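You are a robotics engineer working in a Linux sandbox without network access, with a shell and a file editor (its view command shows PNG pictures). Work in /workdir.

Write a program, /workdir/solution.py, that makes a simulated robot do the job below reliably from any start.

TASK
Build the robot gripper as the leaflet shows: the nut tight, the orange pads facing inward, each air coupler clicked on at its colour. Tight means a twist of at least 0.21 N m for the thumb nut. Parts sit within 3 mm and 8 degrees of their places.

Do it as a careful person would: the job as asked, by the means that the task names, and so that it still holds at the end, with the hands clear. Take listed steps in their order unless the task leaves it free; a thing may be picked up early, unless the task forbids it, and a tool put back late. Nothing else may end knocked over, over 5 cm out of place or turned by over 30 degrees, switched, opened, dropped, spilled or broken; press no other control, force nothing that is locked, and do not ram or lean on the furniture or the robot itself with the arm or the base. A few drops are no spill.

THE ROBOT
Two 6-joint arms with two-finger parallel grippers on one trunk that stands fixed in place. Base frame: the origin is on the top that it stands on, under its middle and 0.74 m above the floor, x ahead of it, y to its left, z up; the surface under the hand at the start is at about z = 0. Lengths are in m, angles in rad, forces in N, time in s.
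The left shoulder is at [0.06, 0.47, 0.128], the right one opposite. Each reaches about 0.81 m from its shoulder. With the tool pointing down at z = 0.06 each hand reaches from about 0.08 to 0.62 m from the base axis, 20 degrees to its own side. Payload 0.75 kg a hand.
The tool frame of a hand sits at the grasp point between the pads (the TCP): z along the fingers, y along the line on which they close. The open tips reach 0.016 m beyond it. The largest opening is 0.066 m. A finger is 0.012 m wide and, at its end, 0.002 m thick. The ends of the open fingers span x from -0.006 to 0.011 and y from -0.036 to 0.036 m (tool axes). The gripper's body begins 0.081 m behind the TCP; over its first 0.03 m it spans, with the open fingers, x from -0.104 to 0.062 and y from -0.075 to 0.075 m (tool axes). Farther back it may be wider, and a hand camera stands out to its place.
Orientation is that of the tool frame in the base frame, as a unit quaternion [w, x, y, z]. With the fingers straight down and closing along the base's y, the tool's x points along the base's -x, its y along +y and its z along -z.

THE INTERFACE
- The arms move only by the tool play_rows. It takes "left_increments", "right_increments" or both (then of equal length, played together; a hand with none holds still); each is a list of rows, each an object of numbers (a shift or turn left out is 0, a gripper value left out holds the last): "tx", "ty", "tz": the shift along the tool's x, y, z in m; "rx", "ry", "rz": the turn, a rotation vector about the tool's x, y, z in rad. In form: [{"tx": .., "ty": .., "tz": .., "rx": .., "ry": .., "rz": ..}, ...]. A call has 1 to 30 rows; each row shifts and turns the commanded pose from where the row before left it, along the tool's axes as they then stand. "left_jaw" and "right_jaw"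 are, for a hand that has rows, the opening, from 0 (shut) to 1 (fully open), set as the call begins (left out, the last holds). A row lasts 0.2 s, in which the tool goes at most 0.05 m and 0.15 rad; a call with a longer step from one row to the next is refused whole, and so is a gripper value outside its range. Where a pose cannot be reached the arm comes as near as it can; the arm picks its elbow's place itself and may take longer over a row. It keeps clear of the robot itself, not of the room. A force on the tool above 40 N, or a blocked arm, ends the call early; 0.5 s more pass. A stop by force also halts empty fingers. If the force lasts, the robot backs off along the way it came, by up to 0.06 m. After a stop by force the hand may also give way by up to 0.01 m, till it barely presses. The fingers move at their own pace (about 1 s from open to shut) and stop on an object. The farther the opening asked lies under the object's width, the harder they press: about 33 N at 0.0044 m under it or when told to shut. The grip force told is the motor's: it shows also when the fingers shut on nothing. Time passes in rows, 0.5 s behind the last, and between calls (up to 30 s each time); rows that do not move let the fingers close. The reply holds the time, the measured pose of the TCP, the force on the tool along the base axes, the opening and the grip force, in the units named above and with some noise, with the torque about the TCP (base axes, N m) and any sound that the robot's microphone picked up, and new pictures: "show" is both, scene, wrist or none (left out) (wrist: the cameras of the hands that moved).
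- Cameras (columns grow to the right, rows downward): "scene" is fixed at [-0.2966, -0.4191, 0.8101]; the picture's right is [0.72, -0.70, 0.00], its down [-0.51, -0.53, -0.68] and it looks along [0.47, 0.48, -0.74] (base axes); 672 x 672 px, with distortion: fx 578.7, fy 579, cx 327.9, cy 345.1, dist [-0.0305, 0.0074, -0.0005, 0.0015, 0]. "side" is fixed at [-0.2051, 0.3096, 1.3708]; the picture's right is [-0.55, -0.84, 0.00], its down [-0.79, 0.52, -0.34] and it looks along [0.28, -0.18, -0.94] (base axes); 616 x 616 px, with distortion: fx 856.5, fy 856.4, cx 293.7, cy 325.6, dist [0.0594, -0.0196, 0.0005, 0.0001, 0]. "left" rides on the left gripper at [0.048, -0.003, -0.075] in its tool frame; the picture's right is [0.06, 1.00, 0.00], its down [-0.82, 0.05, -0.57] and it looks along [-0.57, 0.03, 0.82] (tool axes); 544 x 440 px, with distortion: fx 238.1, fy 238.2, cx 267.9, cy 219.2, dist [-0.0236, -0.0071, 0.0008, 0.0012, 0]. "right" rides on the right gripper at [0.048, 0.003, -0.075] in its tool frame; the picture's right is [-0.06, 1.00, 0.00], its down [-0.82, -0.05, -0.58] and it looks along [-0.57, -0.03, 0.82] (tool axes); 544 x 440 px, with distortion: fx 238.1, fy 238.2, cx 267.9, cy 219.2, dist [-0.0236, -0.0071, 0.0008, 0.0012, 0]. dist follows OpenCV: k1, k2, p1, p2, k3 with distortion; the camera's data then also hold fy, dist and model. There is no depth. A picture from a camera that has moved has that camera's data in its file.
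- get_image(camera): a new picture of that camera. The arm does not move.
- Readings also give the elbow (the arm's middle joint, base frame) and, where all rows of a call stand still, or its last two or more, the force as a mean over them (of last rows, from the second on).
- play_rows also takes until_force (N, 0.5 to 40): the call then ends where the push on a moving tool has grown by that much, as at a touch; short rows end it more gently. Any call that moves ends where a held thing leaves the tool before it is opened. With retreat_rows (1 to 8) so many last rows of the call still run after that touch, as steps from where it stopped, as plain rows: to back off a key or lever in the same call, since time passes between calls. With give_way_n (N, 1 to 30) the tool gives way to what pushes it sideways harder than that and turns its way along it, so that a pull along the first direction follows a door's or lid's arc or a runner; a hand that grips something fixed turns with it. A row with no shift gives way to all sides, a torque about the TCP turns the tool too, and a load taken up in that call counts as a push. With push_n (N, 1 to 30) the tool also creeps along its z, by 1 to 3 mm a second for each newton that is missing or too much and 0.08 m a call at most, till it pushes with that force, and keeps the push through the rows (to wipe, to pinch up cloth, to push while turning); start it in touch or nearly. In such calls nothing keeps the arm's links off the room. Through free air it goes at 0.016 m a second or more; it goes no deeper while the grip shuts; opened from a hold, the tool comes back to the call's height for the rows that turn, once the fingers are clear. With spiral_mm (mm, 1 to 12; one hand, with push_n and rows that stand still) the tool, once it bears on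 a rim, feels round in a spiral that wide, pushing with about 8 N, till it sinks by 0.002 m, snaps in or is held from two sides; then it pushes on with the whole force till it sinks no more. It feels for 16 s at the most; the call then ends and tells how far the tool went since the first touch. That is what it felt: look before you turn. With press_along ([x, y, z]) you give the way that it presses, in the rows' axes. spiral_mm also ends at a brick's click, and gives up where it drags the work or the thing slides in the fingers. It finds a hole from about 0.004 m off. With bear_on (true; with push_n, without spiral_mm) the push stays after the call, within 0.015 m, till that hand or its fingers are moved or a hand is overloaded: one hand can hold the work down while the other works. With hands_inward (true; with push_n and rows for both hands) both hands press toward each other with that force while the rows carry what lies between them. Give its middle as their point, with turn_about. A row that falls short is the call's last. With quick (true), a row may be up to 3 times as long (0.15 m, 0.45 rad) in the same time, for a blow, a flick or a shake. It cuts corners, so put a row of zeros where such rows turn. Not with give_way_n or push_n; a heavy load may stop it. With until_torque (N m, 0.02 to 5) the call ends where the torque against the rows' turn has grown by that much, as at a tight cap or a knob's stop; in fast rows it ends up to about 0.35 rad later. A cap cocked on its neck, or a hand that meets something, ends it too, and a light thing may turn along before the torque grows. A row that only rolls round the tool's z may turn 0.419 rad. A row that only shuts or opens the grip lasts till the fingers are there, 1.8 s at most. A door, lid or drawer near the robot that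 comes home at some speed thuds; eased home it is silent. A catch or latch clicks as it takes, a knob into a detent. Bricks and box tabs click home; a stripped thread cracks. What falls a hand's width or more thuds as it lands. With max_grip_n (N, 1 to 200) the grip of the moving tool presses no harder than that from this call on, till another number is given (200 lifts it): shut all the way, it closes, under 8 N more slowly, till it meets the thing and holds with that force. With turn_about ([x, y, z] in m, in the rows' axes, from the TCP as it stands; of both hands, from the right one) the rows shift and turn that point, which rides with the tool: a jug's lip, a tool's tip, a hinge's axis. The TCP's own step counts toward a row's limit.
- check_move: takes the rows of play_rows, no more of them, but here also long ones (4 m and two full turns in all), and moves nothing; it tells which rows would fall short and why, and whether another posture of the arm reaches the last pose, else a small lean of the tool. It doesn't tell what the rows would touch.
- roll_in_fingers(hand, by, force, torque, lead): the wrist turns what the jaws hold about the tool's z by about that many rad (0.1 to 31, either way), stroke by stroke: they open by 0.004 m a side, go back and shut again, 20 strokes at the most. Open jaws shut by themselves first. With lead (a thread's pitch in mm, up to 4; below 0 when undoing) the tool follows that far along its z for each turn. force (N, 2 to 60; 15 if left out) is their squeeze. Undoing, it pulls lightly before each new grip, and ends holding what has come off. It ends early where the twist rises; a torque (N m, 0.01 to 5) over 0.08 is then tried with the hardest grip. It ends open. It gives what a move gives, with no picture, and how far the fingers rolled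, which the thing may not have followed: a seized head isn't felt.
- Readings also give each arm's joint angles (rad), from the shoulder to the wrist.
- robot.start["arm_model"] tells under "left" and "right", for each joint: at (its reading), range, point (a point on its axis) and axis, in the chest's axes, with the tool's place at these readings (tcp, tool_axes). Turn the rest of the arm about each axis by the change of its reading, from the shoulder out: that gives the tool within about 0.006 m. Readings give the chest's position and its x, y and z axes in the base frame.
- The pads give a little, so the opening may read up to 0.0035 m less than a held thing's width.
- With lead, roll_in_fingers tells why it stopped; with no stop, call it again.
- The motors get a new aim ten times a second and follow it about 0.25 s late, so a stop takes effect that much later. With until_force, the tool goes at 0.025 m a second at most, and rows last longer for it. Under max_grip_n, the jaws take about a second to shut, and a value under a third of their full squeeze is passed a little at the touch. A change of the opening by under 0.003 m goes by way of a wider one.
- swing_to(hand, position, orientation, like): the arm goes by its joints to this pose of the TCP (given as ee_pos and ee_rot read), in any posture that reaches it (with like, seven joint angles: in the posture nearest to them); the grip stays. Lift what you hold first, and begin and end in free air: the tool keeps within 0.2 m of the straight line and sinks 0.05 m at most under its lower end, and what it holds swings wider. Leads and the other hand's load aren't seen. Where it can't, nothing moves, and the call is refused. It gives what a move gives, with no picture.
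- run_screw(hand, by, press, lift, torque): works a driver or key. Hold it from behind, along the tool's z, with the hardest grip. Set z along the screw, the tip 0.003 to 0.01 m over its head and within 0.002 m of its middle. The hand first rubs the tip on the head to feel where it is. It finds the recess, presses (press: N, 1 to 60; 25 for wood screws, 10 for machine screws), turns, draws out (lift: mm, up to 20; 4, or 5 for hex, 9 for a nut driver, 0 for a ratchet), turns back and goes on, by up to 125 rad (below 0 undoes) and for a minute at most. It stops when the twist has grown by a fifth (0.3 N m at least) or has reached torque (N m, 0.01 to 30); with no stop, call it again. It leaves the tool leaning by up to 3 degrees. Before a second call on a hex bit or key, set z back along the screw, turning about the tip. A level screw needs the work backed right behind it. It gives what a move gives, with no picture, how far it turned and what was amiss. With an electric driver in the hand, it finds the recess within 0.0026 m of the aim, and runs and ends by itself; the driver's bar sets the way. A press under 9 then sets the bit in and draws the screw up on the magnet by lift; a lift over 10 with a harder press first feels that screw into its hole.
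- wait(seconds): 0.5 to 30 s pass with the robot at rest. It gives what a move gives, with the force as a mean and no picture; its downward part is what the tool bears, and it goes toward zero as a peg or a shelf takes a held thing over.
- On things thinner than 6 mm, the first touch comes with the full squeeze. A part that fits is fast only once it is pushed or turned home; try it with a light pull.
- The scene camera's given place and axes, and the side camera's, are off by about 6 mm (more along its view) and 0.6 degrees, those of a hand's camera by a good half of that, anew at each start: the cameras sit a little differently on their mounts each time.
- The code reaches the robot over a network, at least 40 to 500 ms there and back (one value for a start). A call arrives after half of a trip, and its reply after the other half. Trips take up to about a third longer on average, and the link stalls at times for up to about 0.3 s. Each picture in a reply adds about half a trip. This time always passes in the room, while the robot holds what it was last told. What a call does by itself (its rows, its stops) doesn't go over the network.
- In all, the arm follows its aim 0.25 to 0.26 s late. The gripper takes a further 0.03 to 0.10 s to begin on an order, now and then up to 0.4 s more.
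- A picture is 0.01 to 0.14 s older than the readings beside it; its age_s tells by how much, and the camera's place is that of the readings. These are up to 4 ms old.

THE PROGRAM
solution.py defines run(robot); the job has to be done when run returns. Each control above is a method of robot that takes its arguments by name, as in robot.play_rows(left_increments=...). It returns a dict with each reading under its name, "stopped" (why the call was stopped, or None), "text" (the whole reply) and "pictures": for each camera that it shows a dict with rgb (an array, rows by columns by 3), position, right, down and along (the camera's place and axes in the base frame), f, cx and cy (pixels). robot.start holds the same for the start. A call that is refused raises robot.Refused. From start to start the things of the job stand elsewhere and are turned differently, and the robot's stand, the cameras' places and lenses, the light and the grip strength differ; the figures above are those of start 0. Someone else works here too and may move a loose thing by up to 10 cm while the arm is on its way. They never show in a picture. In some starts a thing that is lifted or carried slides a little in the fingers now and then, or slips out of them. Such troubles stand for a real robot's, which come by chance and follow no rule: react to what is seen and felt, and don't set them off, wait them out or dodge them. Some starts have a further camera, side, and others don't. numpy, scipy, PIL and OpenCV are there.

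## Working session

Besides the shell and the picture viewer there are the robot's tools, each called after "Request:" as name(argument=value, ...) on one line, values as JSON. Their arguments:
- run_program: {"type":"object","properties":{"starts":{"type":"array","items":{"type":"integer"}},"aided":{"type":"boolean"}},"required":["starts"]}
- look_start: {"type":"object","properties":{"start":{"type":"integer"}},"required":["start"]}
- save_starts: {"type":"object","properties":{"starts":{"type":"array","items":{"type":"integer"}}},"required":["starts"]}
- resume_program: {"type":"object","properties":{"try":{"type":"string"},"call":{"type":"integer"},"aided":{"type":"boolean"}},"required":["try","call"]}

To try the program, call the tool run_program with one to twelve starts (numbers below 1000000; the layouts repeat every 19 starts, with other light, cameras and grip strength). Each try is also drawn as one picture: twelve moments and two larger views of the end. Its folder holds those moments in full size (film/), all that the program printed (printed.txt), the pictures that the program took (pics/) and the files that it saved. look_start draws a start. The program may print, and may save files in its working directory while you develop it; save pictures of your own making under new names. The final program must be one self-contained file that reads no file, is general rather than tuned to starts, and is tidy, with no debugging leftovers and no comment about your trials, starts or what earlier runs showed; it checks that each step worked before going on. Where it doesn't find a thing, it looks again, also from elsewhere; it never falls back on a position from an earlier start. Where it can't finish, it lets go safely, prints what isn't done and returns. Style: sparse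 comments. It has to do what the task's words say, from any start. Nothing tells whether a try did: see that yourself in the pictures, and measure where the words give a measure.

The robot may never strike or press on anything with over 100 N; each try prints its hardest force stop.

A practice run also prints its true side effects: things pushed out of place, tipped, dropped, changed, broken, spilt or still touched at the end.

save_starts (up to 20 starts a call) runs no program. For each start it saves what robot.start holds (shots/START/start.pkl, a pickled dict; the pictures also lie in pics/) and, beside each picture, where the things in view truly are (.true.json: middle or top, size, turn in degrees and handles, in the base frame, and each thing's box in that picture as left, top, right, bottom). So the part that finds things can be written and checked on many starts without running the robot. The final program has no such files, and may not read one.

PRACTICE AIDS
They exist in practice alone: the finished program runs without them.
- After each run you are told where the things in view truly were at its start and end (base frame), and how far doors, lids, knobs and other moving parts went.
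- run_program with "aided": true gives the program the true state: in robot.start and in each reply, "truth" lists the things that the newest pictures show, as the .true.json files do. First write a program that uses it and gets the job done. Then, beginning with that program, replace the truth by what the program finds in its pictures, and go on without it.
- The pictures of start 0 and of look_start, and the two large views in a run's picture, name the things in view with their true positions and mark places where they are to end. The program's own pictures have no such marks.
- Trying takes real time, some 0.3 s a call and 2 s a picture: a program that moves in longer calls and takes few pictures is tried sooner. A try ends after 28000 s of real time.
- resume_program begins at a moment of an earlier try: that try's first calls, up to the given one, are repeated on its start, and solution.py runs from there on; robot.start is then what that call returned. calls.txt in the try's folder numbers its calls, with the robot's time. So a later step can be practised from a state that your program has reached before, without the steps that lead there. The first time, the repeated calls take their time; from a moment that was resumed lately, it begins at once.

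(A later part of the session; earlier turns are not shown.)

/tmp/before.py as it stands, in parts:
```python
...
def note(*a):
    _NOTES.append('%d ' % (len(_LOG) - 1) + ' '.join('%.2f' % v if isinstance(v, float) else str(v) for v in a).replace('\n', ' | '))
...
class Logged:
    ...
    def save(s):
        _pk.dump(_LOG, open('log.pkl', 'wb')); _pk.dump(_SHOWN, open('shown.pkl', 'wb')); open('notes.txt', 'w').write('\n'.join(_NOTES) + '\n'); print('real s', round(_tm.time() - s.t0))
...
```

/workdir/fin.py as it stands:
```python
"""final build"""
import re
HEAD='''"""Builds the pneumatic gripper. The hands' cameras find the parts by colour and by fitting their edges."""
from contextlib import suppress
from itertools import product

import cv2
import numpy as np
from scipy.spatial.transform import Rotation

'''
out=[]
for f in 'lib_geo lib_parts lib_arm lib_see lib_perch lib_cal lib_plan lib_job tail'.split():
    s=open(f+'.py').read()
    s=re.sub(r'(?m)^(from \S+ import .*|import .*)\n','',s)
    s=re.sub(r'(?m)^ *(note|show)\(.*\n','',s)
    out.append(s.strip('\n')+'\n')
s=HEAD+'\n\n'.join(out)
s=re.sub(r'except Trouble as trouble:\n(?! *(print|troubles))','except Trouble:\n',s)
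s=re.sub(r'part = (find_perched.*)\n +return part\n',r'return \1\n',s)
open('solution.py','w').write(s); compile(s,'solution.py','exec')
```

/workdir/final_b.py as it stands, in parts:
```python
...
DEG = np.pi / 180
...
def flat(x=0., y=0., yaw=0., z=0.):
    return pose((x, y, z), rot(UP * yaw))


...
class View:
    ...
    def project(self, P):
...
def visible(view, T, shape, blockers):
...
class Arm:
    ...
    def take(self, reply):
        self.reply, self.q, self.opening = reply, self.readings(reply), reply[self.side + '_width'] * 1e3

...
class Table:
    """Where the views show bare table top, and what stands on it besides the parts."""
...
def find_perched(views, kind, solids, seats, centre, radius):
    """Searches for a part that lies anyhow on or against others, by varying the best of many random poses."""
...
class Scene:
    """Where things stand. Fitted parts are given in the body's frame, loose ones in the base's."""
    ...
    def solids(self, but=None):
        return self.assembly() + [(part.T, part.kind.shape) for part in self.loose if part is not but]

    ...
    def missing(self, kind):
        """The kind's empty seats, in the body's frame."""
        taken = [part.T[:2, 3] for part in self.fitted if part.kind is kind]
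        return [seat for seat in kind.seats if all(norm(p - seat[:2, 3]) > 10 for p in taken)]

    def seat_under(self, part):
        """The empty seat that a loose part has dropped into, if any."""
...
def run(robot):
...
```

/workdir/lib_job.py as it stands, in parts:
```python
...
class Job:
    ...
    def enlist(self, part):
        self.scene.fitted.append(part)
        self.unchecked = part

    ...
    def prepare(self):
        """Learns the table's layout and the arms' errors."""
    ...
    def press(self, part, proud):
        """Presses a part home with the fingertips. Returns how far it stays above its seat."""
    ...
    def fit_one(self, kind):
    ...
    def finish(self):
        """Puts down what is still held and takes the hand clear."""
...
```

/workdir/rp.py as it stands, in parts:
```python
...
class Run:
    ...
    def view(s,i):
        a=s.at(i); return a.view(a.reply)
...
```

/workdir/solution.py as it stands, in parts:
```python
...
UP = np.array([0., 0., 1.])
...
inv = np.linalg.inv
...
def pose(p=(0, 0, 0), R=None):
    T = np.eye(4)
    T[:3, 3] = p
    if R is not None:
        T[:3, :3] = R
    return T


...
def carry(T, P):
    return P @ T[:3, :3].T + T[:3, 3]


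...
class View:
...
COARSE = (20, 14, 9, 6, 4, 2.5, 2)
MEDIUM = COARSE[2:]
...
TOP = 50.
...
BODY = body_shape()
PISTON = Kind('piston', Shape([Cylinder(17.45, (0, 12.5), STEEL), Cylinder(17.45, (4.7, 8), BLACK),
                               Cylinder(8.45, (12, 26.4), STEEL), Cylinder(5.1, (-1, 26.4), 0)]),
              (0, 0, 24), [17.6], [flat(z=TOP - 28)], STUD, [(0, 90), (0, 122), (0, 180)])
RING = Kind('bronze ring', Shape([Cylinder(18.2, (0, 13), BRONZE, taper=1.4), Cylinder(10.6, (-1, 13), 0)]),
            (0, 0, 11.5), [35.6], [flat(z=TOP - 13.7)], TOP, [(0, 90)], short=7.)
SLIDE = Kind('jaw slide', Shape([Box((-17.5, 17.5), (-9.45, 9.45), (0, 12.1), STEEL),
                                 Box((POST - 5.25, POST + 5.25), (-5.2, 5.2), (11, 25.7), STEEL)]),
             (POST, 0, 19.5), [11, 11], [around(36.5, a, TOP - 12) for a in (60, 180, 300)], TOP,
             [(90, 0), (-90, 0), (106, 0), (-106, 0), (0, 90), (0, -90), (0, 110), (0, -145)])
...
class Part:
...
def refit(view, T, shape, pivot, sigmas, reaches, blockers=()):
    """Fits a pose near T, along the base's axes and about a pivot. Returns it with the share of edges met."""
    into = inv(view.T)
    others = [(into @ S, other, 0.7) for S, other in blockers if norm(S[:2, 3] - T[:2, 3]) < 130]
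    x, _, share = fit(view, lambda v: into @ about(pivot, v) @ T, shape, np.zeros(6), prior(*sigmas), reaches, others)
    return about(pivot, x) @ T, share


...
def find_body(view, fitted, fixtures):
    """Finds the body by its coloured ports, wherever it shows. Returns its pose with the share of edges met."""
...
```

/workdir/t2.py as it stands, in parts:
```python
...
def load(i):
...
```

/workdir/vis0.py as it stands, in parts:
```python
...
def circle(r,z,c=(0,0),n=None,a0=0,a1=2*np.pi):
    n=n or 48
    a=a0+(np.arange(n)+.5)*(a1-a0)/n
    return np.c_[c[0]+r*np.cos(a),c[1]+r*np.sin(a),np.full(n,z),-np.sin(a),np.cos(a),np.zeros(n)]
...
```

View /workdir/v/f65.png

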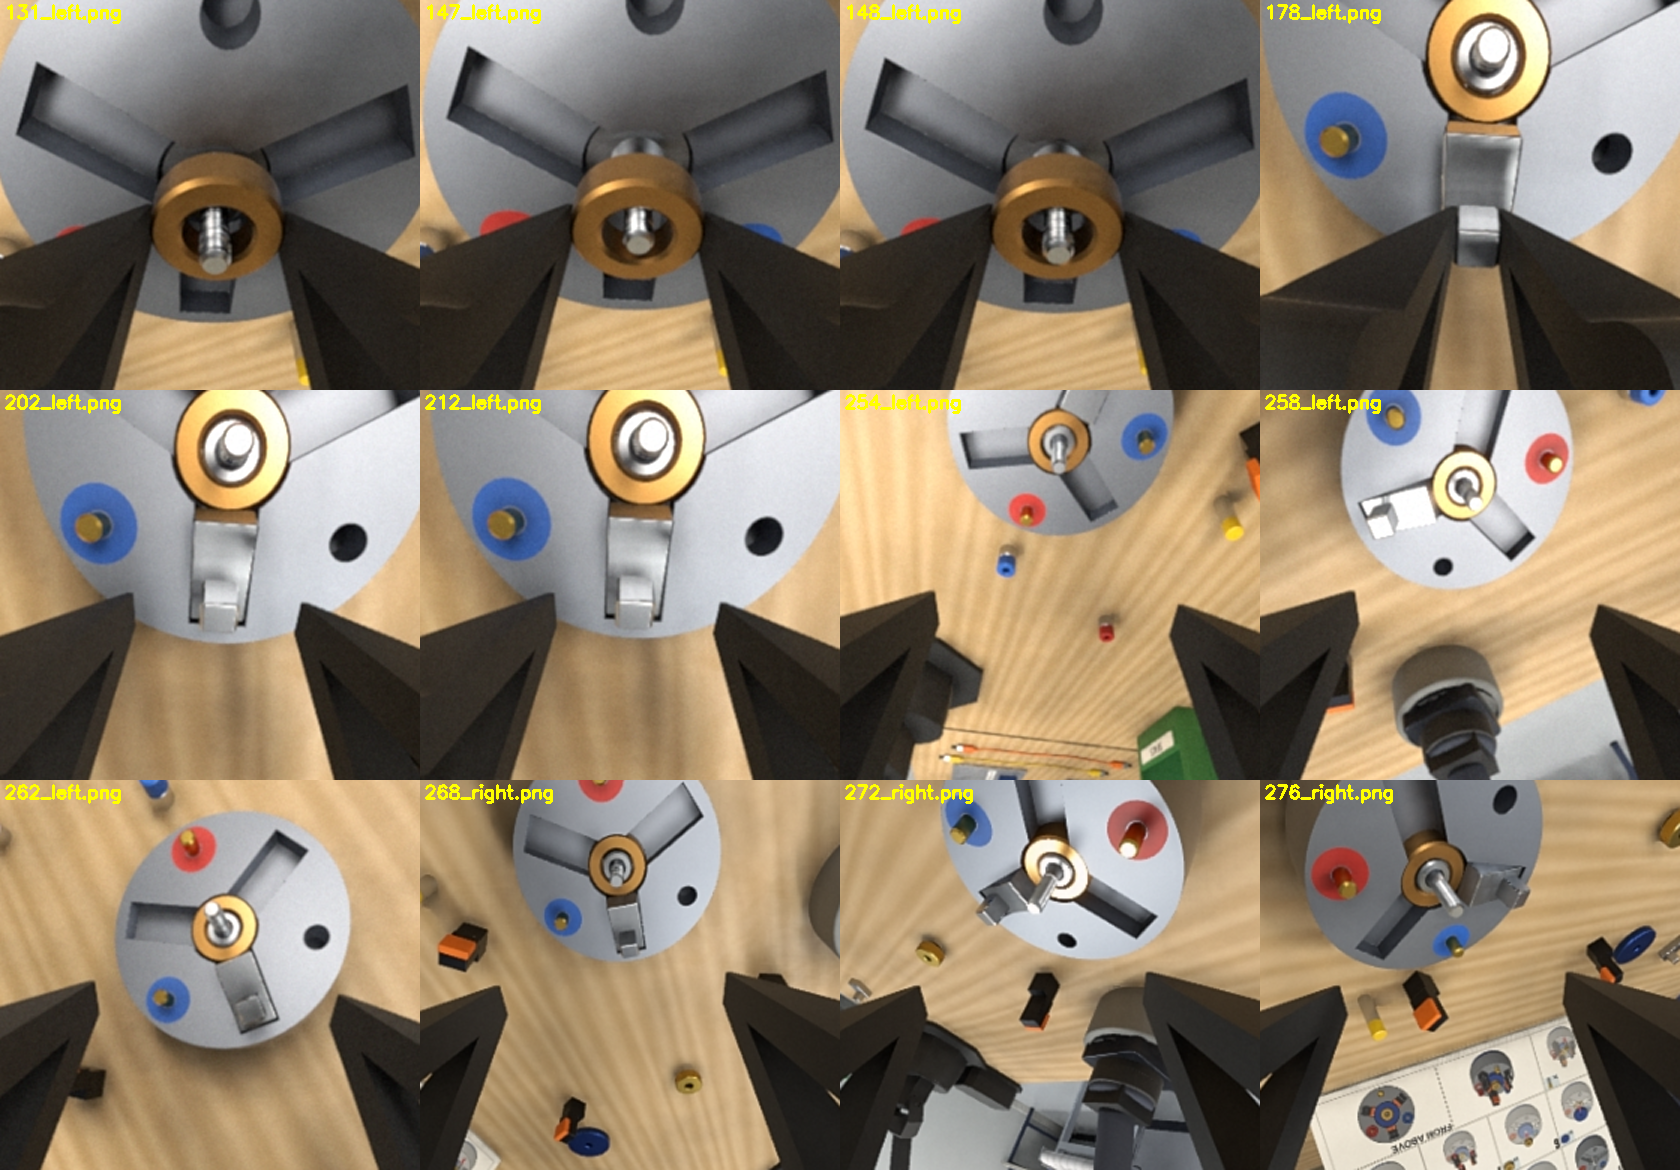

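```bash
cd /workdir && cat > z1.py <<'E'
import glob,json,sys
import solution as S
from solution import *
from PIL import Image
np.set_printoptions(suppress=True,precision=2,linewidth=200)
d='runs/024_start65/pics/'
N=lambda f:int(f.split('/')[-1].split('_')[0])
fs=sorted(glob.glob(d+'*.png'),key=N)
def V(f):
    j=json.load(open(f[:-3]+'json')); j['rgb']=np.array(Image.open(f).convert('RGB')); return View(j)
fitted=[Part(PISTON,PISTON.seats[0]),Part(RING,RING.seats[0])]
def body(v):
    T,s=find_body(v,fitted,[])
    for r in (COARSE,MEDIUM):
        T,s=refit(v,T,BODY,carry(T,UP*TOP),(5,5,5,.08,.08,.05),r,[(T@p.T,p.kind.shape) for p in fitted])
    return T,s
if __name__=='__main__':
  for f in [f for f in fs if N(f) in (202,212,258,260,262,264,268,270,272,274,276,278) or N(f)>1300 and 'left' in f][:22]:
    v=V(f)
    try: B,s=body(v)
    except Exception as e: print(N(f),'x',e); continue
    if s<.45: print(N(f),'no body',s); continue
    asm=[(B,BODY)]+[(B@p.T,p.kind.shape) for p in fitted]
    out=[]
    for seat in SLIDE.seats:
        T=B@seat; r=[]
        for h in (0,4,7):
            Q,sh=refit(v,T@pose(UP*h),SLIDE.shape,T[:3,3],(.6,.6,4,.02,.02,.01),MEDIUM,asm)
            r.append('%.1f/%.2f'%((inv(T)@Q)[2,3],sh))
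        out.append('%4d: '%(np.degrees(np.arctan2(T[1,0],T[0,0])))+' '.join(r))
    print(N(f),'body %.2f'%s,B[:3,3],' | '.join(out))
E
time python3 z1.py
```

```text
202 body 0.79 [172.43 -99.1    4.95] -159: 6.7/0.54 7.5/0.47 10.9/0.50 |  -39: 0.5/0.37 0.4/0.36 1.5/0.37 |   80: 2.0/0.61 8.4/0.63 8.8/0.63
212 body 0.80 [172.8  -99.03   4.76] -159: 7.5/0.42 8.7/0.47 10.7/0.50 |  -39: 1.7/0.41 1.0/0.40 1.5/0.43 |   80: 2.2/0.47 7.5/0.59 11.3/0.67
258 body 0.83 [ 173.98 -103.09    3.81] -158: 1.2/0.52 1.4/0.52 1.7/0.52 |  -38: 3.4/0.48 4.2/0.48 4.6/0.48 |   81: 2.5/0.63 3.2/0.62 3.4/0.62
260 body 0.82 [ 170.82 -106.3     6.03] -159: 7.1/0.55 8.7/0.52 10.3/0.52 |  -39: 3.3/0.60 3.9/0.60 4.3/0.61 |   80: 3.9/0.75 4.5/0.75 5.1/0.75
262 body 0.81 [175.49 -95.46   2.53] -159: 0.8/0.40 2.3/0.40 2.7/0.41 |  -39: -1.7/0.36 -1.0/0.38 2.3/0.39 |   80: 7.1/0.58 9.7/0.60 11.4/0.65
264 body 0.80 [ 174.15 -101.85    5.83] -159: 5.5/0.47 5.9/0.55 6.3/0.55 |  -39: 1.3/0.46 2.2/0.48 2.9/0.49 |   80: 6.6/0.49 7.5/0.49 8.0/0.49
268 body 0.87 [186.68 -92.23  -6.75] -160: 6.5/0.54 7.5/0.55 8.2/0.55 |  -40: 5.4/0.41 7.3/0.44 8.3/0.45 |   79: 6.3/0.58 8.9/0.63 11.1/0.63
270 body 0.83 [172.86 -93.46  -6.56] -160: -2.2/0.38 -1.8/0.38 2.7/0.44 |  -40: 1.6/0.39 1.8/0.39 2.1/0.38 |   79: 0.7/0.57 1.3/0.56 1.5/0.57
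272 body 0.82 [176.05 -85.56  -4.36] -159: 1.0/0.44 1.2/0.45 8.1/0.34 |  -39: 2.1/0.34 2.2/0.33 2.3/0.34 |   80: -3.0/0.45 2.6/0.53 2.7/0.54
274 body 0.84 [178.24 -87.92  -5.48] -160: 5.7/0.39 7.0/0.39 9.2/0.40 |  -40: 5.3/0.47 6.8/0.49 7.9/0.51 |   79: 5.3/0.71 5.7/0.69 6.2/0.69
276 body 0.78 [186.75 -92.85  -4.56] -160: 0.2/0.41 0.0/0.35 2.3/0.38 |  -40: 1.0/0.39 1.2/0.41 1.4/0.41 |   79: 3.1/0.47 3.1/0.46 5.0/0.42
278 body 0.80 [ 179.96 -100.7    -4.8 ] -160: 0.3/0.37 3.8/0.40 4.3/0.41 |  -40: 2.6/0.37 3.2/0.37 8.8/0.41 |   79: 4.4/0.54 6.5/0.58 5.8/0.55
1303 body 0.63 [ 172.31 -104.17    5.06] -159: 1.6/0.23 1.8/0.24 3.7/0.21 |  -39: 1.8/0.27 4.1/0.34 4.9/0.41 |   80: 0.5/0.30 0.5/0.40 4.3/0.29
1304 body 0.63 [ 172.23 -104.18    5.11] -159: 1.9/0.23 2.3/0.23 3.9/0.21 |  -39: 1.9/0.29 2.9/0.29 4.8/0.37 |   80: -2.7/0.27 1.4/0.25 4.1/0.28
1321 body 0.64 [ 172.32 -104.16    4.98] -159: 0.2/0.16 2.0/0.16 5.2/0.18 |  -39: 1.8/0.27 4.0/0.35 4.3/0.38 |   80: 1.3/0.39 0.2/0.35 0.6/0.39
1322 body 0.64 [ 172.34 -104.22    5.05] -159: 0.9/0.21 3.8/0.18 4.7/0.18 |  -39: 1.5/0.29 2.6/0.31 3.7/0.31 |   80: 0.4/0.37 1.1/0.37 3.0/0.36
1339 body 0.63 [ 172.41 -104.4     4.95] -159: 1.3/0.23 3.4/0.21 4.7/0.20 |  -39: 1.8/0.29 2.6/0.30 3.5/0.31 |   80: 1.5/0.38 4.5/0.42 5.5/0.44
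1344 x 'NoneType' object is not subscriptable
1351 x 'NoneType' object is not subscriptable
real	0m48.050s
user	0m47.991s
sys	0m0.271s
```

```bash
cd /workdir && cat > z2.py <<'E'
from z1 import *
rows=[[],[],[]]
for f in [f for f in fs if N(f) in (212,260,264,272,276)]:
    v=V(f); B,s=body(v); seat=min(SLIDE.seats,key=lambda q:abs(np.degrees(np.arctan2((B@q)[1,0],(B@q)[0,0]))-80))
    for row,h in zip(rows,(None,0,5)):
        T=inv(v.T)@B@seat@pose(UP*(h or 0)); k=4 if N(f)==212 else 6
        im=cv2.resize(cv2.imread(f),None,fx=k,fy=k,interpolation=cv2.INTER_CUBIC)
        if h is not None:
            for a,b in (v.project(carry(T,visible(v,T,SLIDE.shape,[])[:,0]))+.5)*k-.5: cv2.circle(im,(int(a),int(b)),1,(0,255,0),-1)
        u,w=(v.project(carry(inv(v.T)@B@seat,UP*14))*k).astype(int); c=cv2.copyMakeBorder(im,180,180,180,180,0)[w:w+360,u:u+360].copy()
        cv2.putText(c,f'{N(f)} h={h}',(4,18),0,.6,(0,255,255),2); row.append(c)
cv2.imwrite('v/f65.png',np.vstack([np.hstack(r) for r in rows]))
E
python3 z2.py
```

```text
(no output)
```

View /workdir/v/f65.png

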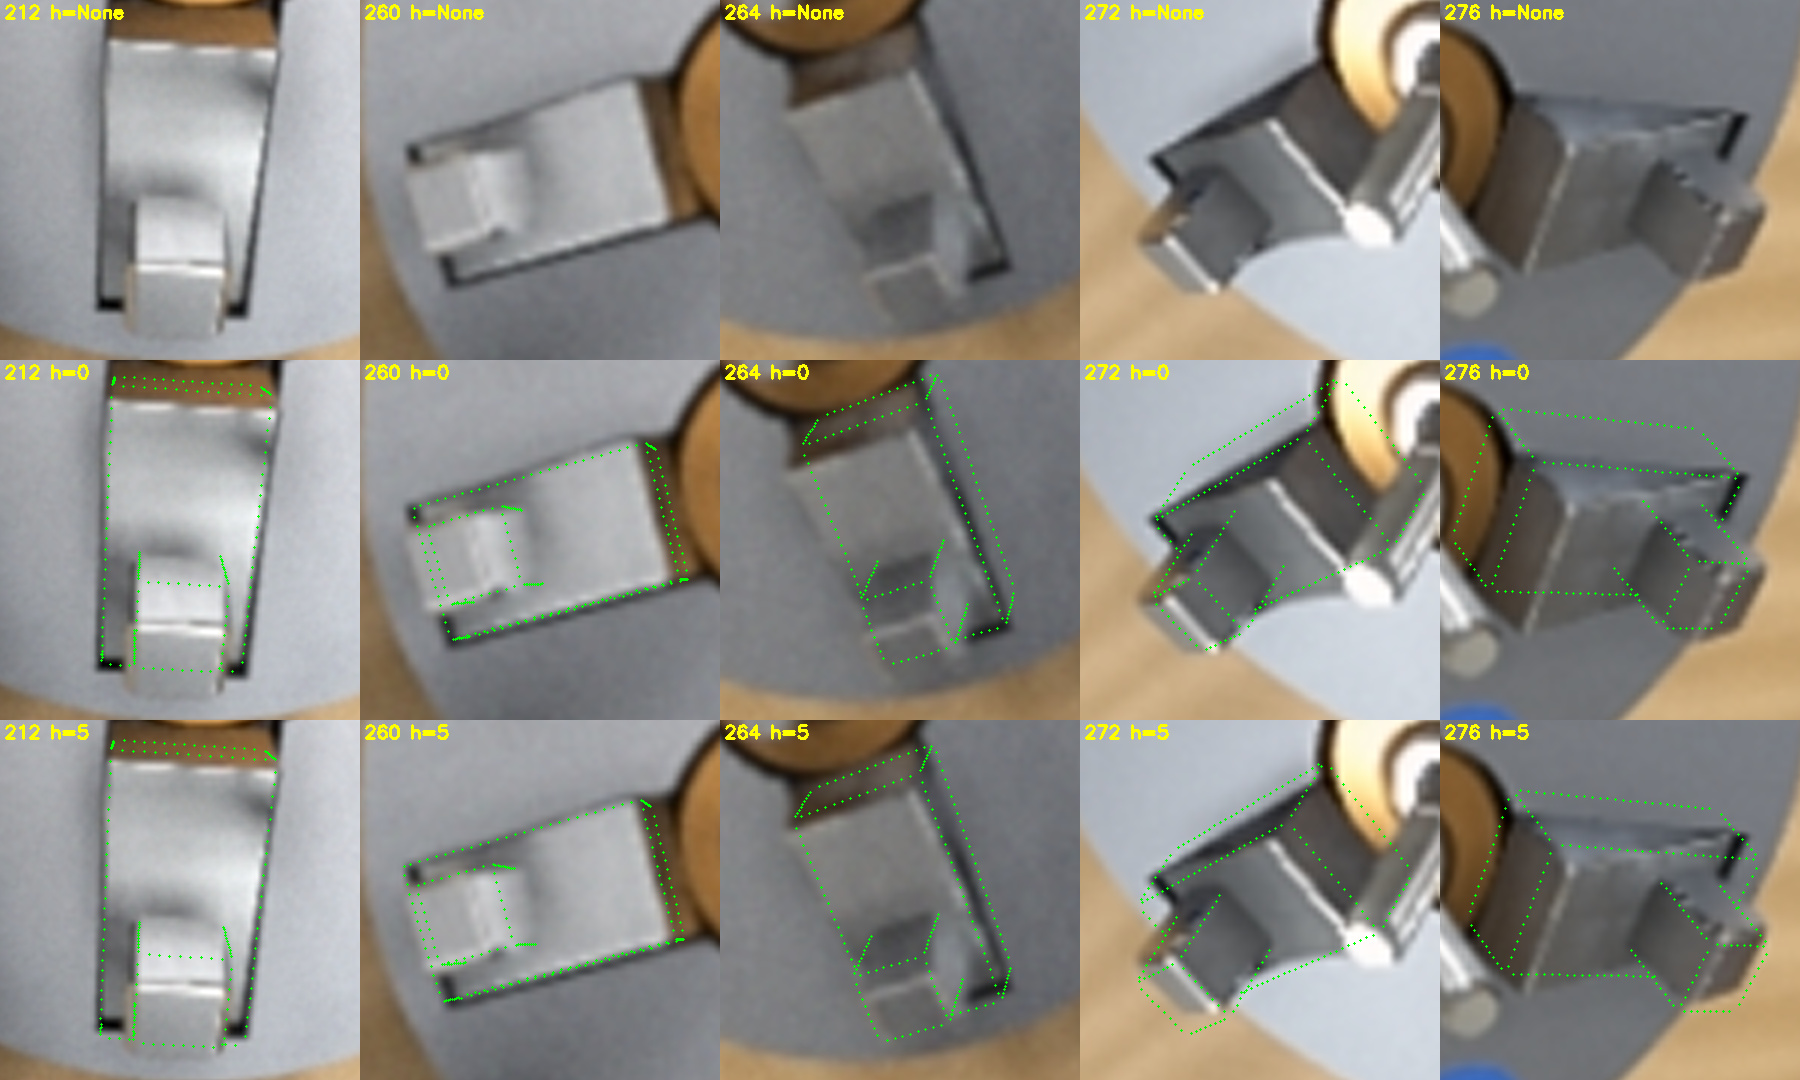

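```bash
cd /workdir && sed -n '/    def press/,/    def insert/p' lib_job.py; grep -n "^POST\|POST,\|^LEANS\|STUD =" lib_parts.py lib_plan.py | head; cat b.sh; cat x_resume.py; sed -n '/    def line_up/,/    def dip/p' lib_arm.py; grep -h "pressed\|proud" runs/01[3-6]*/printed.txt runs/02[0-3]*/printed.txt | grep -i slide | head -20
```

```text
    def press(self, part, proud):
        """Presses a part home with the fingertips. Returns how far it stays above its seat."""
        arm, kind = self.active, part.kind
        top = carry(self.scene.body @ part.T, np.r_[kind.waist[:2], kind.shape.height])
        tip = np.array([2., 0, TIP])
        arm.grip(max(0, kind.widths[0] - 7.5))
        arm.line_up(tip, top, proud + 5, .5)
        arm.dip(tip, proud + 5 + (14 if kind in COUPLERS else 8))
        proud = carry(arm.tool, tip)[2] - top[2]
        note(' press', carry(arm.tool, tip) - top, arm.reply.get('heard'))
        self.clear_out(part)
        return proud

    def confirm(self, felt=np.inf):
        """Makes sure that the newest part is home, and presses it if sight, touch or hearing leave a doubt."""
        def fast():
            return part.kind not in COUPLERS or self.clicked()

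        part = self.unchecked
        seen = self.inspect(part)
        home = seen < np.inf
        if part.kind is not NUT and not (seen < 3 and felt < 2 and fast()):
            note('DOUBT', felt, seen, self.clicked())
            proud = self.press(part, np.clip(max(seen, felt), 0, 13))
            home = fast() and proud > -3.5 and (proud < 3.5 or self.inspect(part) < 3)
        self.unchecked = None
        if not home:
            self.scene.fitted.remove(part)
            raise Trouble('it is not home')

    def insert(self, seat):
lib_parts.py:4:STUD = 75.5
lib_parts.py:6:POST = 7.3
lib_parts.py:85:             (POST, 0, 19.5), [11, 11], [around(36.5, a, TOP - 12) for a in (60, 180, 300)], TOP,
lib_parts.py:95:              (-5, 0, 41.5), [20, 17], [around(36.5 + POST, a, TOP) for a in (60, 180, 300)], TOP + 14,
lib_plan.py:4:LEANS = SLANTS[:5]
python3 mk.py lib_geo.py lib_parts.py lib_arm.py lib_see.py lib_perch.py lib_cal.py lib_plan.py lib_job.py lib_dev.py "$@"
def run(robot):
    import json
    name, count, upto = json.load(open('/workdir/resume.json'))[str(round(robot.start['time_s']))]
    L = _pk.load(open(f'/workdir/runs/{name}/log.pkl', 'rb')); N = open(f'/workdir/runs/{name}/notes.txt').read().split('\n')
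    def rep(i):
        S = dict(L[i][2]); S['pictures'] = {k: dict(p, rgb=cv2.imdecode(p['rgb'], 1)) for k, p in S['pictures'].items()}; return S
    now = robot.start
    robot = Logged(robot); robot.start = rep(0); _LOG[0] = L[0]
    try:
        job = Job(robot); cal = [n for n in N if ' CAL ' in n][-1]; _NOTES.append('0 ' + cal.split(' ', 1)[1])
        Calibration(job.arms, np.eye(4)).adopt(np.array(eval(cal.split(' CAL ')[1])))
        A = {a.side: a for a in job.arms}
        views = [A[n.split()[2]].view(rep(int(n.split()[0]))) for n in [n for n in N if ' SURVEY ' in n][:16]]
        job.scene.table = Table(views); job.locate_body(views)
        for arm in job.arms: arm.take(now); arm.aim = arm.q.copy()
        job.active = min(job.arms, key=lambda a: a.tool[2, 3])
        for kind in ORDER[:count]: job.scene.fitted.append(Part(kind, job.scene.missing(kind)[0]))
        try:
            job.recover(); job.survey(ORDER[count])
            for kind in ORDER[count:upto]:
                job.persist(kind, job.fit_one)
                if kind is NUT: job.persist(kind, job.tighten)
            note('ALL RECOVERED')
        except Trouble as t: note('GAVE UP', t); print('gave up', t)
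        job.finish()
    except Exception:
        note(_tb.format_exc()); print(_tb.format_exc()[-600:])
    robot.save()
    def line_up(self, point, target, above, tolerance):
        """Brings a point of the tool to where the shoulder alone would lower it on the target."""
        for count in range(12):
            p, J = self.levers(point)
            if count > 2 and norm((target - p)[:2]) > 8:
                raise Trouble('the hand is held back')
            step = np.linalg.solve(J, target - p)
            step *= np.abs(step) * norm(J[:2], axis=0) > tolerance * (1 + count / 12)
            rise = target[2] + above - p[2] - J[2, 2] * step[2]
            step[1] = rise / J[2, 1] if abs(rise) > 1 else 0
            if not step.any():
                break
            self.glide([self.q + np.r_[step, 0, 0, 0]])

    def dip(self, point, depth):
```

```bash
cd /workdir && python3 - <<'E'
s=open('lib_job.py').read()
s=s.replace('''    def press(self, part, proud):
        """Presses a part home with the fingertips. Returns how far it stays above its seat."""
        arm, kind = self.active, part.kind
        top = carry(self.scene.body @ part.T, np.r_[kind.waist[:2], kind.shape.height])
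''','''    def press(self, part, proud, at=None):
        """Presses a part home with the fingertips. Returns how far it stays above its seat."""
        arm, kind = self.active, part.kind
        top = carry(self.scene.body @ part.T, np.array(at or (*kind.waist[:2], kind.shape.height)))
''')
s=s.replace('''            proud = self.press(part, np.clip(max(seen, felt), 0, 13))
''','''            proud = self.press(part, np.clip(max(seen, felt), 0, 13))
            if part.kind is SLIDE and proud > 2:
                # A slide can wedge in its groove with its inner end up.
                self.press(part, 13, at=(-10, 0, 12.1))
                proud = self.press(part, proud)
''')
open('lib_job.py','w').write(s)
open('x_jam.py','w').write('''def run(robot):
    robot = Logged(robot)
    try:
        job = Job(robot)
        job.scene.fitted = [Part(PISTON, PISTON.seats[0]), Part(RING, RING.seats[0])]
        job.prepare()
        seat = max(SLIDE.seats, key=lambda q: (job.scene.body @ q)[1, 0])
        job.enlist(Part(SLIDE, seat))
        try:
            job.fit_one(SLIDE); note('HOME')
        except Trouble as t: note('GAVE UP', t); print('gave up', t)
        job.finish()
    except Exception:
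        note(_tb.format_exc()); print(_tb.format_exc()[-600:])
    robot.save()
''')
E
sh b.sh x_jam.py; sed -n 178,188p runs/024_start65/calls.txt
cat > z3.py <<'E'
from rp import *
import glob,json
from PIL import Image
d='runs/024_start65/pics/'
N=lambda f:int(f.split('/')[-1].split('_')[0])
fs=sorted(glob.glob(d+'*.png'),key=N)
def V(f):
    j=json.load(open(f[:-3]+'json')); j['rgb']=np.array(Image.open(f).convert('RGB')); return View(j)
fitted=[Part(PISTON,PISTON.seats[0]),Part(RING,RING.seats[0])]
B0=flat(175,-93,(-131-90)*DEG); views=[]
for f in [f for f in fs if 254<=N(f)<=278]:
    v=V(f); T,s=find_body(v,fitted,[])
    for r in (COARSE,MEDIUM): T,s=refit(v,T,BODY,carry(T,UP*TOP),(5,5,5,.08,.08,.05),r,[(T@p.T,p.kind.shape) for p in fitted])
    if s>.6: v.T=B0@inv(T)@v.T; views.append(v)
R=Run('020_start9'); sc=Scene(R.arms); sc.body=B0; sc.fitted=fitted
p=find_perched(views,SLIDE,sc.solids(),[B0@q for q in sc.missing(SLIDE)],B0[:3,3],75)
print(len(views),p.score,p.T.round(2),p.upright,sc.seat_under(p),flush=True)
sc.table=Table([R.view(int(n.split()[0])) for n in [n for n in R.notes if ' SURVEY ' in n][:16]]); sc.loose=[p]
for planner in (plan_shift,plan_nudge):
    plan=planner(R.arms,sc,p); print(plan.cost,plan.grasp and (plan.grasp.lean/DEG,plan.grasp.width),flush=True)
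E
(python3 z3.py > z3.txt 2>&1 &)
```

```text
178 295.2 s play_rows
179 296.2 s play_rows
180 298.0 s play_rows
181 299.2 s play_rows
182 300.5 s play_rows
183 301.6 s play_rows
184 302.6 s play_rows
185 304.8 s swing_to
186 305.6 s play_rows
187 307.0 s swing_to
188 307.8 s play_rows
```

Request:
resume_program(try="024_start65", call=184)

```text
start 65: the program ran to its end; ended at 303 s after 0 calls; force stops 0; side effects: none; picture: runs/025_start65/film.png
truly, at the start (base frame, m): gripper body middle [0.176, -0.09, 0.038], turned -130.0 degrees; piston middle [0.25, 0.086, 0.014], turned 168.0 degrees; bronze ring middle [0.202, 0.215, 0.007], turned 109.0 degrees; jaw slide middle [0.298, 0.014, 0.013], turned 48.0 degrees; gripper finger middle [0.086, 0.057, 0.026], turned -23.0 degrees; jaw slide middle [0.368, 0.319, 0.013], turned -37.0 degrees; gripper finger middle [0.308, -0.077, 0.026], turned 50.0 degrees; jaw slide middle [0.229, 0.417, 0.013], turned 136.0 degrees; gripper finger middle [0.327, 0.144, 0.026], turned 120.0 degrees; round cover middle [0.339, 0.219, 0.005], turned -120.0 degrees; jaw sensor middle [0.316, -0.123, 0.021], turned 46.0 degrees; thumb nut middle [0.186, 0.146, 0.009], turned 9.0 degrees; blue air coupler middle [0.163, -0.216, 0.014], turned -19.0 degrees; red air coupler middle [0.283, -0.282, 0.014], turned -113.0 degrees; gripper leaflet middle [0.565, 0.002, 0.133], turned -92.0 degrees; parts bin middle [0.585, -0.52, 0.063], turned -90.0 degrees
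truly, at the end (base frame, m): gripper body middle [0.175, -0.093, 0.038], turned -131.0 degrees; piston middle [0.175, -0.093, 0.036], turned -93.0 degrees; bronze ring middle [0.175, -0.093, 0.043], turned -12.0 degrees; jaw slide middle [0.183, -0.057, 0.055], turned 79.0 degrees; gripper finger middle [0.086, 0.057, 0.026], turned -23.0 degrees; jaw slide middle [0.368, 0.319, 0.013], turned -37.0 degrees; gripper finger middle [0.308, -0.077, 0.026], turned 50.0 degrees; jaw slide middle [0.229, 0.417, 0.013], turned 136.0 degrees; gripper finger middle [0.327, 0.144, 0.026], turned 120.0 degrees; round cover middle [0.339, 0.219, 0.005], turned -120.0 degrees; jaw sensor middle [0.316, -0.123, 0.021], turned 46.0 degrees; thumb nut middle [0.186, 0.146, 0.009], turned 9.0 degrees; blue air coupler middle [0.163, -0.216, 0.014], turned -19.0 degrees; red air coupler middle [0.283, -0.282, 0.014], turned -113.0 degrees; gripper leaflet middle [0.565, 0.002, 0.133], turned -92.0 degrees; parts bin middle [0.585, -0.52, 0.063], turned -90.0 degrees
Traceback (most recent call last):
  File "solution.py", line 2064, in run
    job = Job(robot)
  File "solution.py", line 1472, in __init__
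    self.arms = [Arm(robot, side, self.sounds) for side in ('left', 'right')]
                 ~~~^^^^^^^^^^^^^^^^^^^^^^^^^^
  File "solution.py", line 476, in __init__
    self.mount = self.nominal_mount = inv(self.fk(self.q)) @ View(start['pictures'][side]).T
                                                                  ~~~~~~~~~~~~~~~~~^^^^^^
KeyError: 'left'

real s 0
```

Request:
save_starts(starts=[65])

```text
shots/65: start.pkl, pics/000_scene.true.json, pics/000_right.true.json, pics/000_left.true.json, pics/000_side.true.json
```

```bash
cd /workdir && python3 - <<'E'
s=open('x_jam.py').read()
s=s.replace("    robot = Logged(robot)\n","    now = robot.start\n    robot = Logged(robot); robot.start = _pk.load(open('/workdir/shots/65/start.pkl', 'rb'))\n")
s=s.replace("        job.scene.fitted =","        for arm in job.arms: arm.take(now); arm.aim = arm.q.copy()\n        job.scene.fitted =")
open('x_jam.py','w').write(s)
E
sh b.sh x_jam.py; cat z3.txt; ls shots/65
```

```text
12 0.6019010879581167 [[  0.16   0.98  -0.1  182.37]
 [  0.97  -0.14   0.19 -56.53]
 [  0.17  -0.13  -0.98  60.49]
 [  0.     0.     0.     1.  ]] False None
22.29656723634821 (np.float64(-134.27405926452533), np.float64(18.9))
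inf None
pics
start.pkl
```

Request:
resume_program(try="024_start65", call=184)

```text
start 65: the program ran to its end; ended at 500 s after 102 calls; force stops 0; side effects: none; picture: runs/027_start65/film.png
truly, at the start (base frame, m): gripper body middle [0.176, -0.09, 0.038], turned -130.0 degrees; piston middle [0.25, 0.086, 0.014], turned 168.0 degrees; bronze ring middle [0.202, 0.215, 0.007], turned 109.0 degrees; jaw slide middle [0.298, 0.014, 0.013], turned 48.0 degrees; gripper finger middle [0.086, 0.057, 0.026], turned -23.0 degrees; jaw slide middle [0.368, 0.319, 0.013], turned -37.0 degrees; gripper finger middle [0.308, -0.077, 0.026], turned 50.0 degrees; jaw slide middle [0.229, 0.417, 0.013], turned 136.0 degrees; gripper finger middle [0.327, 0.144, 0.026], turned 120.0 degrees; round cover middle [0.339, 0.219, 0.005], turned -120.0 degrees; jaw sensor middle [0.316, -0.123, 0.021], turned 46.0 degrees; thumb nut middle [0.186, 0.146, 0.009], turned 9.0 degrees; blue air coupler middle [0.163, -0.216, 0.014], turned -19.0 degrees; red air coupler middle [0.283, -0.282, 0.014], turned -113.0 degrees; gripper leaflet middle [0.565, 0.002, 0.133], turned -92.0 degrees; parts bin middle [0.585, -0.52, 0.063], turned -90.0 degrees
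truly, at the end (base frame, m): gripper body middle [0.175, -0.093, 0.038], turned -131.0 degrees; piston middle [0.175, -0.093, 0.036], turned -93.0 degrees; bronze ring middle [0.175, -0.093, 0.043], turned -12.0 degrees; jaw slide middle [0.182, -0.056, 0.051], turned 79.0 degrees; gripper finger middle [0.086, 0.057, 0.026], turned -23.0 degrees; jaw slide middle [0.368, 0.319, 0.013], turned -37.0 degrees; gripper finger middle [0.308, -0.077, 0.026], turned 50.0 degrees; jaw slide middle [0.229, 0.417, 0.013], turned 136.0 degrees; gripper finger middle [0.327, 0.144, 0.026], turned 120.0 degrees; round cover middle [0.339, 0.219, 0.005], turned -120.0 degrees; jaw sensor middle [0.316, -0.123, 0.021], turned 46.0 degrees; thumb nut middle [0.186, 0.146, 0.009], turned 9.0 degrees; blue air coupler middle [0.163, -0.216, 0.014], turned -19.0 degrees; red air coupler middle [0.283, -0.282, 0.014], turned -113.0 degrees; parts bin middle [0.585, -0.52, 0.063], turned -90.0 degrees; carton of clamps middle [0.54, 0.68, 0.055], turned -90.0 degrees
real s 305
```

```bash
cd /workdir && grep -n "DOUBT\|press\|HOME\|GAVE\|inspect" runs/027_start65/notes.txt | cut -c1-160; grep -n "def plan_shift" -A26 lib_plan.py
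```

```text
38:67 DOUBT inf 3.67 False
39:78  press [ 1.12 -0.87  3.01] None
40:87  press [0.19 0.49 0.2 ] None
41:98  press [ 0.55 -0.64  0.81] None
42:100 HOME
203:def plan_shift(arms, scene, part):
204-    """A way to put a part down in a handier place: upright, or else so that it can be righted from there."""
205-    def picks(T, gain, cants):
206-        found = [(handicap + grasp.pick_strain(scene, part, start), grasp, start, rest)
207-                 for cant in cants for handicap, grasp, start, rest in moves(arms, part.kind, T, gain, cant * DEG)]
208-        return sorted((pick for pick in found if pick[0] < np.inf), key=lambda pick: pick[0])
209-
210-    def onward(T):
211-        if T[2, 2] < .95 and T.tobytes() not in known:
212-            known[T.tobytes()] = min([pick[0] for pick in picks(T, .2, [0])], default=np.inf)
213-        return known.get(T.tobytes(), 0)
214-
215-    best, known = Plan(), {}
216-    for gain, cants in ((-.15, [0]), (-.15, [13, -13]), (-.15, [25, -25]), (-1.1, [0, 20, -20])):
217-        for count, (cost, grasp, start, rest) in enumerate(picks(part.T, gain, cants)[:16]):
218-            if cost < best.cost and (count < 8 or not best.grasp):
219-                strain, place = grasp.square().place(scene, rest, part, onward)
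220-                best = Plan(cost + strain, grasp, part, start, place=place) if cost + strain < best.cost else best
221-        if best.grasp:
222-            break
223-    return best
224-
225-
226-def plan_nudge(arms, scene, part):
227-    """A way to push a part that can't be grasped toward the open table."""
228-    P, spots, best = carry(part.T, part.kind.shape.skin[::7]), scene.free_spots()[:20], Plan()
229-    low = P[:, 2].min()
```

```bash
cd /workdir && python3 fin.py && python3 chk.py | grep -v "unused local"; diff final_b.py solution.py; awk 'length>120' solution.py | wc -l; cp solution.py final_c.py; nproc; for b in 013 014 015 016 020; do echo $b $(grep -h "real s" runs/${b}_*/printed.txt 2>/dev/null | awk '{print $3}' | tr '\n' ' '); done
```

```text
undefined self top
undefined part top
1786c1786
<     def press(self, part, proud):
---
>     def press(self, part, proud, at=None):
1789c1789
<         top = carry(self.scene.body @ part.T, np.r_[kind.waist[:2], kind.shape.height])
---
>         top = carry(self.scene.body @ part.T, np.array(at or (*kind.waist[:2], kind.shape.height)))
1807a1808,1811
>             if part.kind is SLIDE and proud > 2:
>                 # A slide can wedge in its groove with its inner end up.
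>                 self.press(part, 13, at=(-10, 0, 12.1))
>                 proud = self.press(part, proud)
0
2
013 1980 1515 1437 2952 1924 2631 1523 2068 2632 1820 2445 1912
014 3724 2898 2794 4553 3300 1695 2802 5401 1708 6259 4109 3922
015 1904 2170 2524 2921 2112 1761 2883 2003 3206 2255 1952 2477
016 3997 2581 3184 3708 4461 1984 2336 1634
020 3673 2677 5003 2193 5547 3905
```

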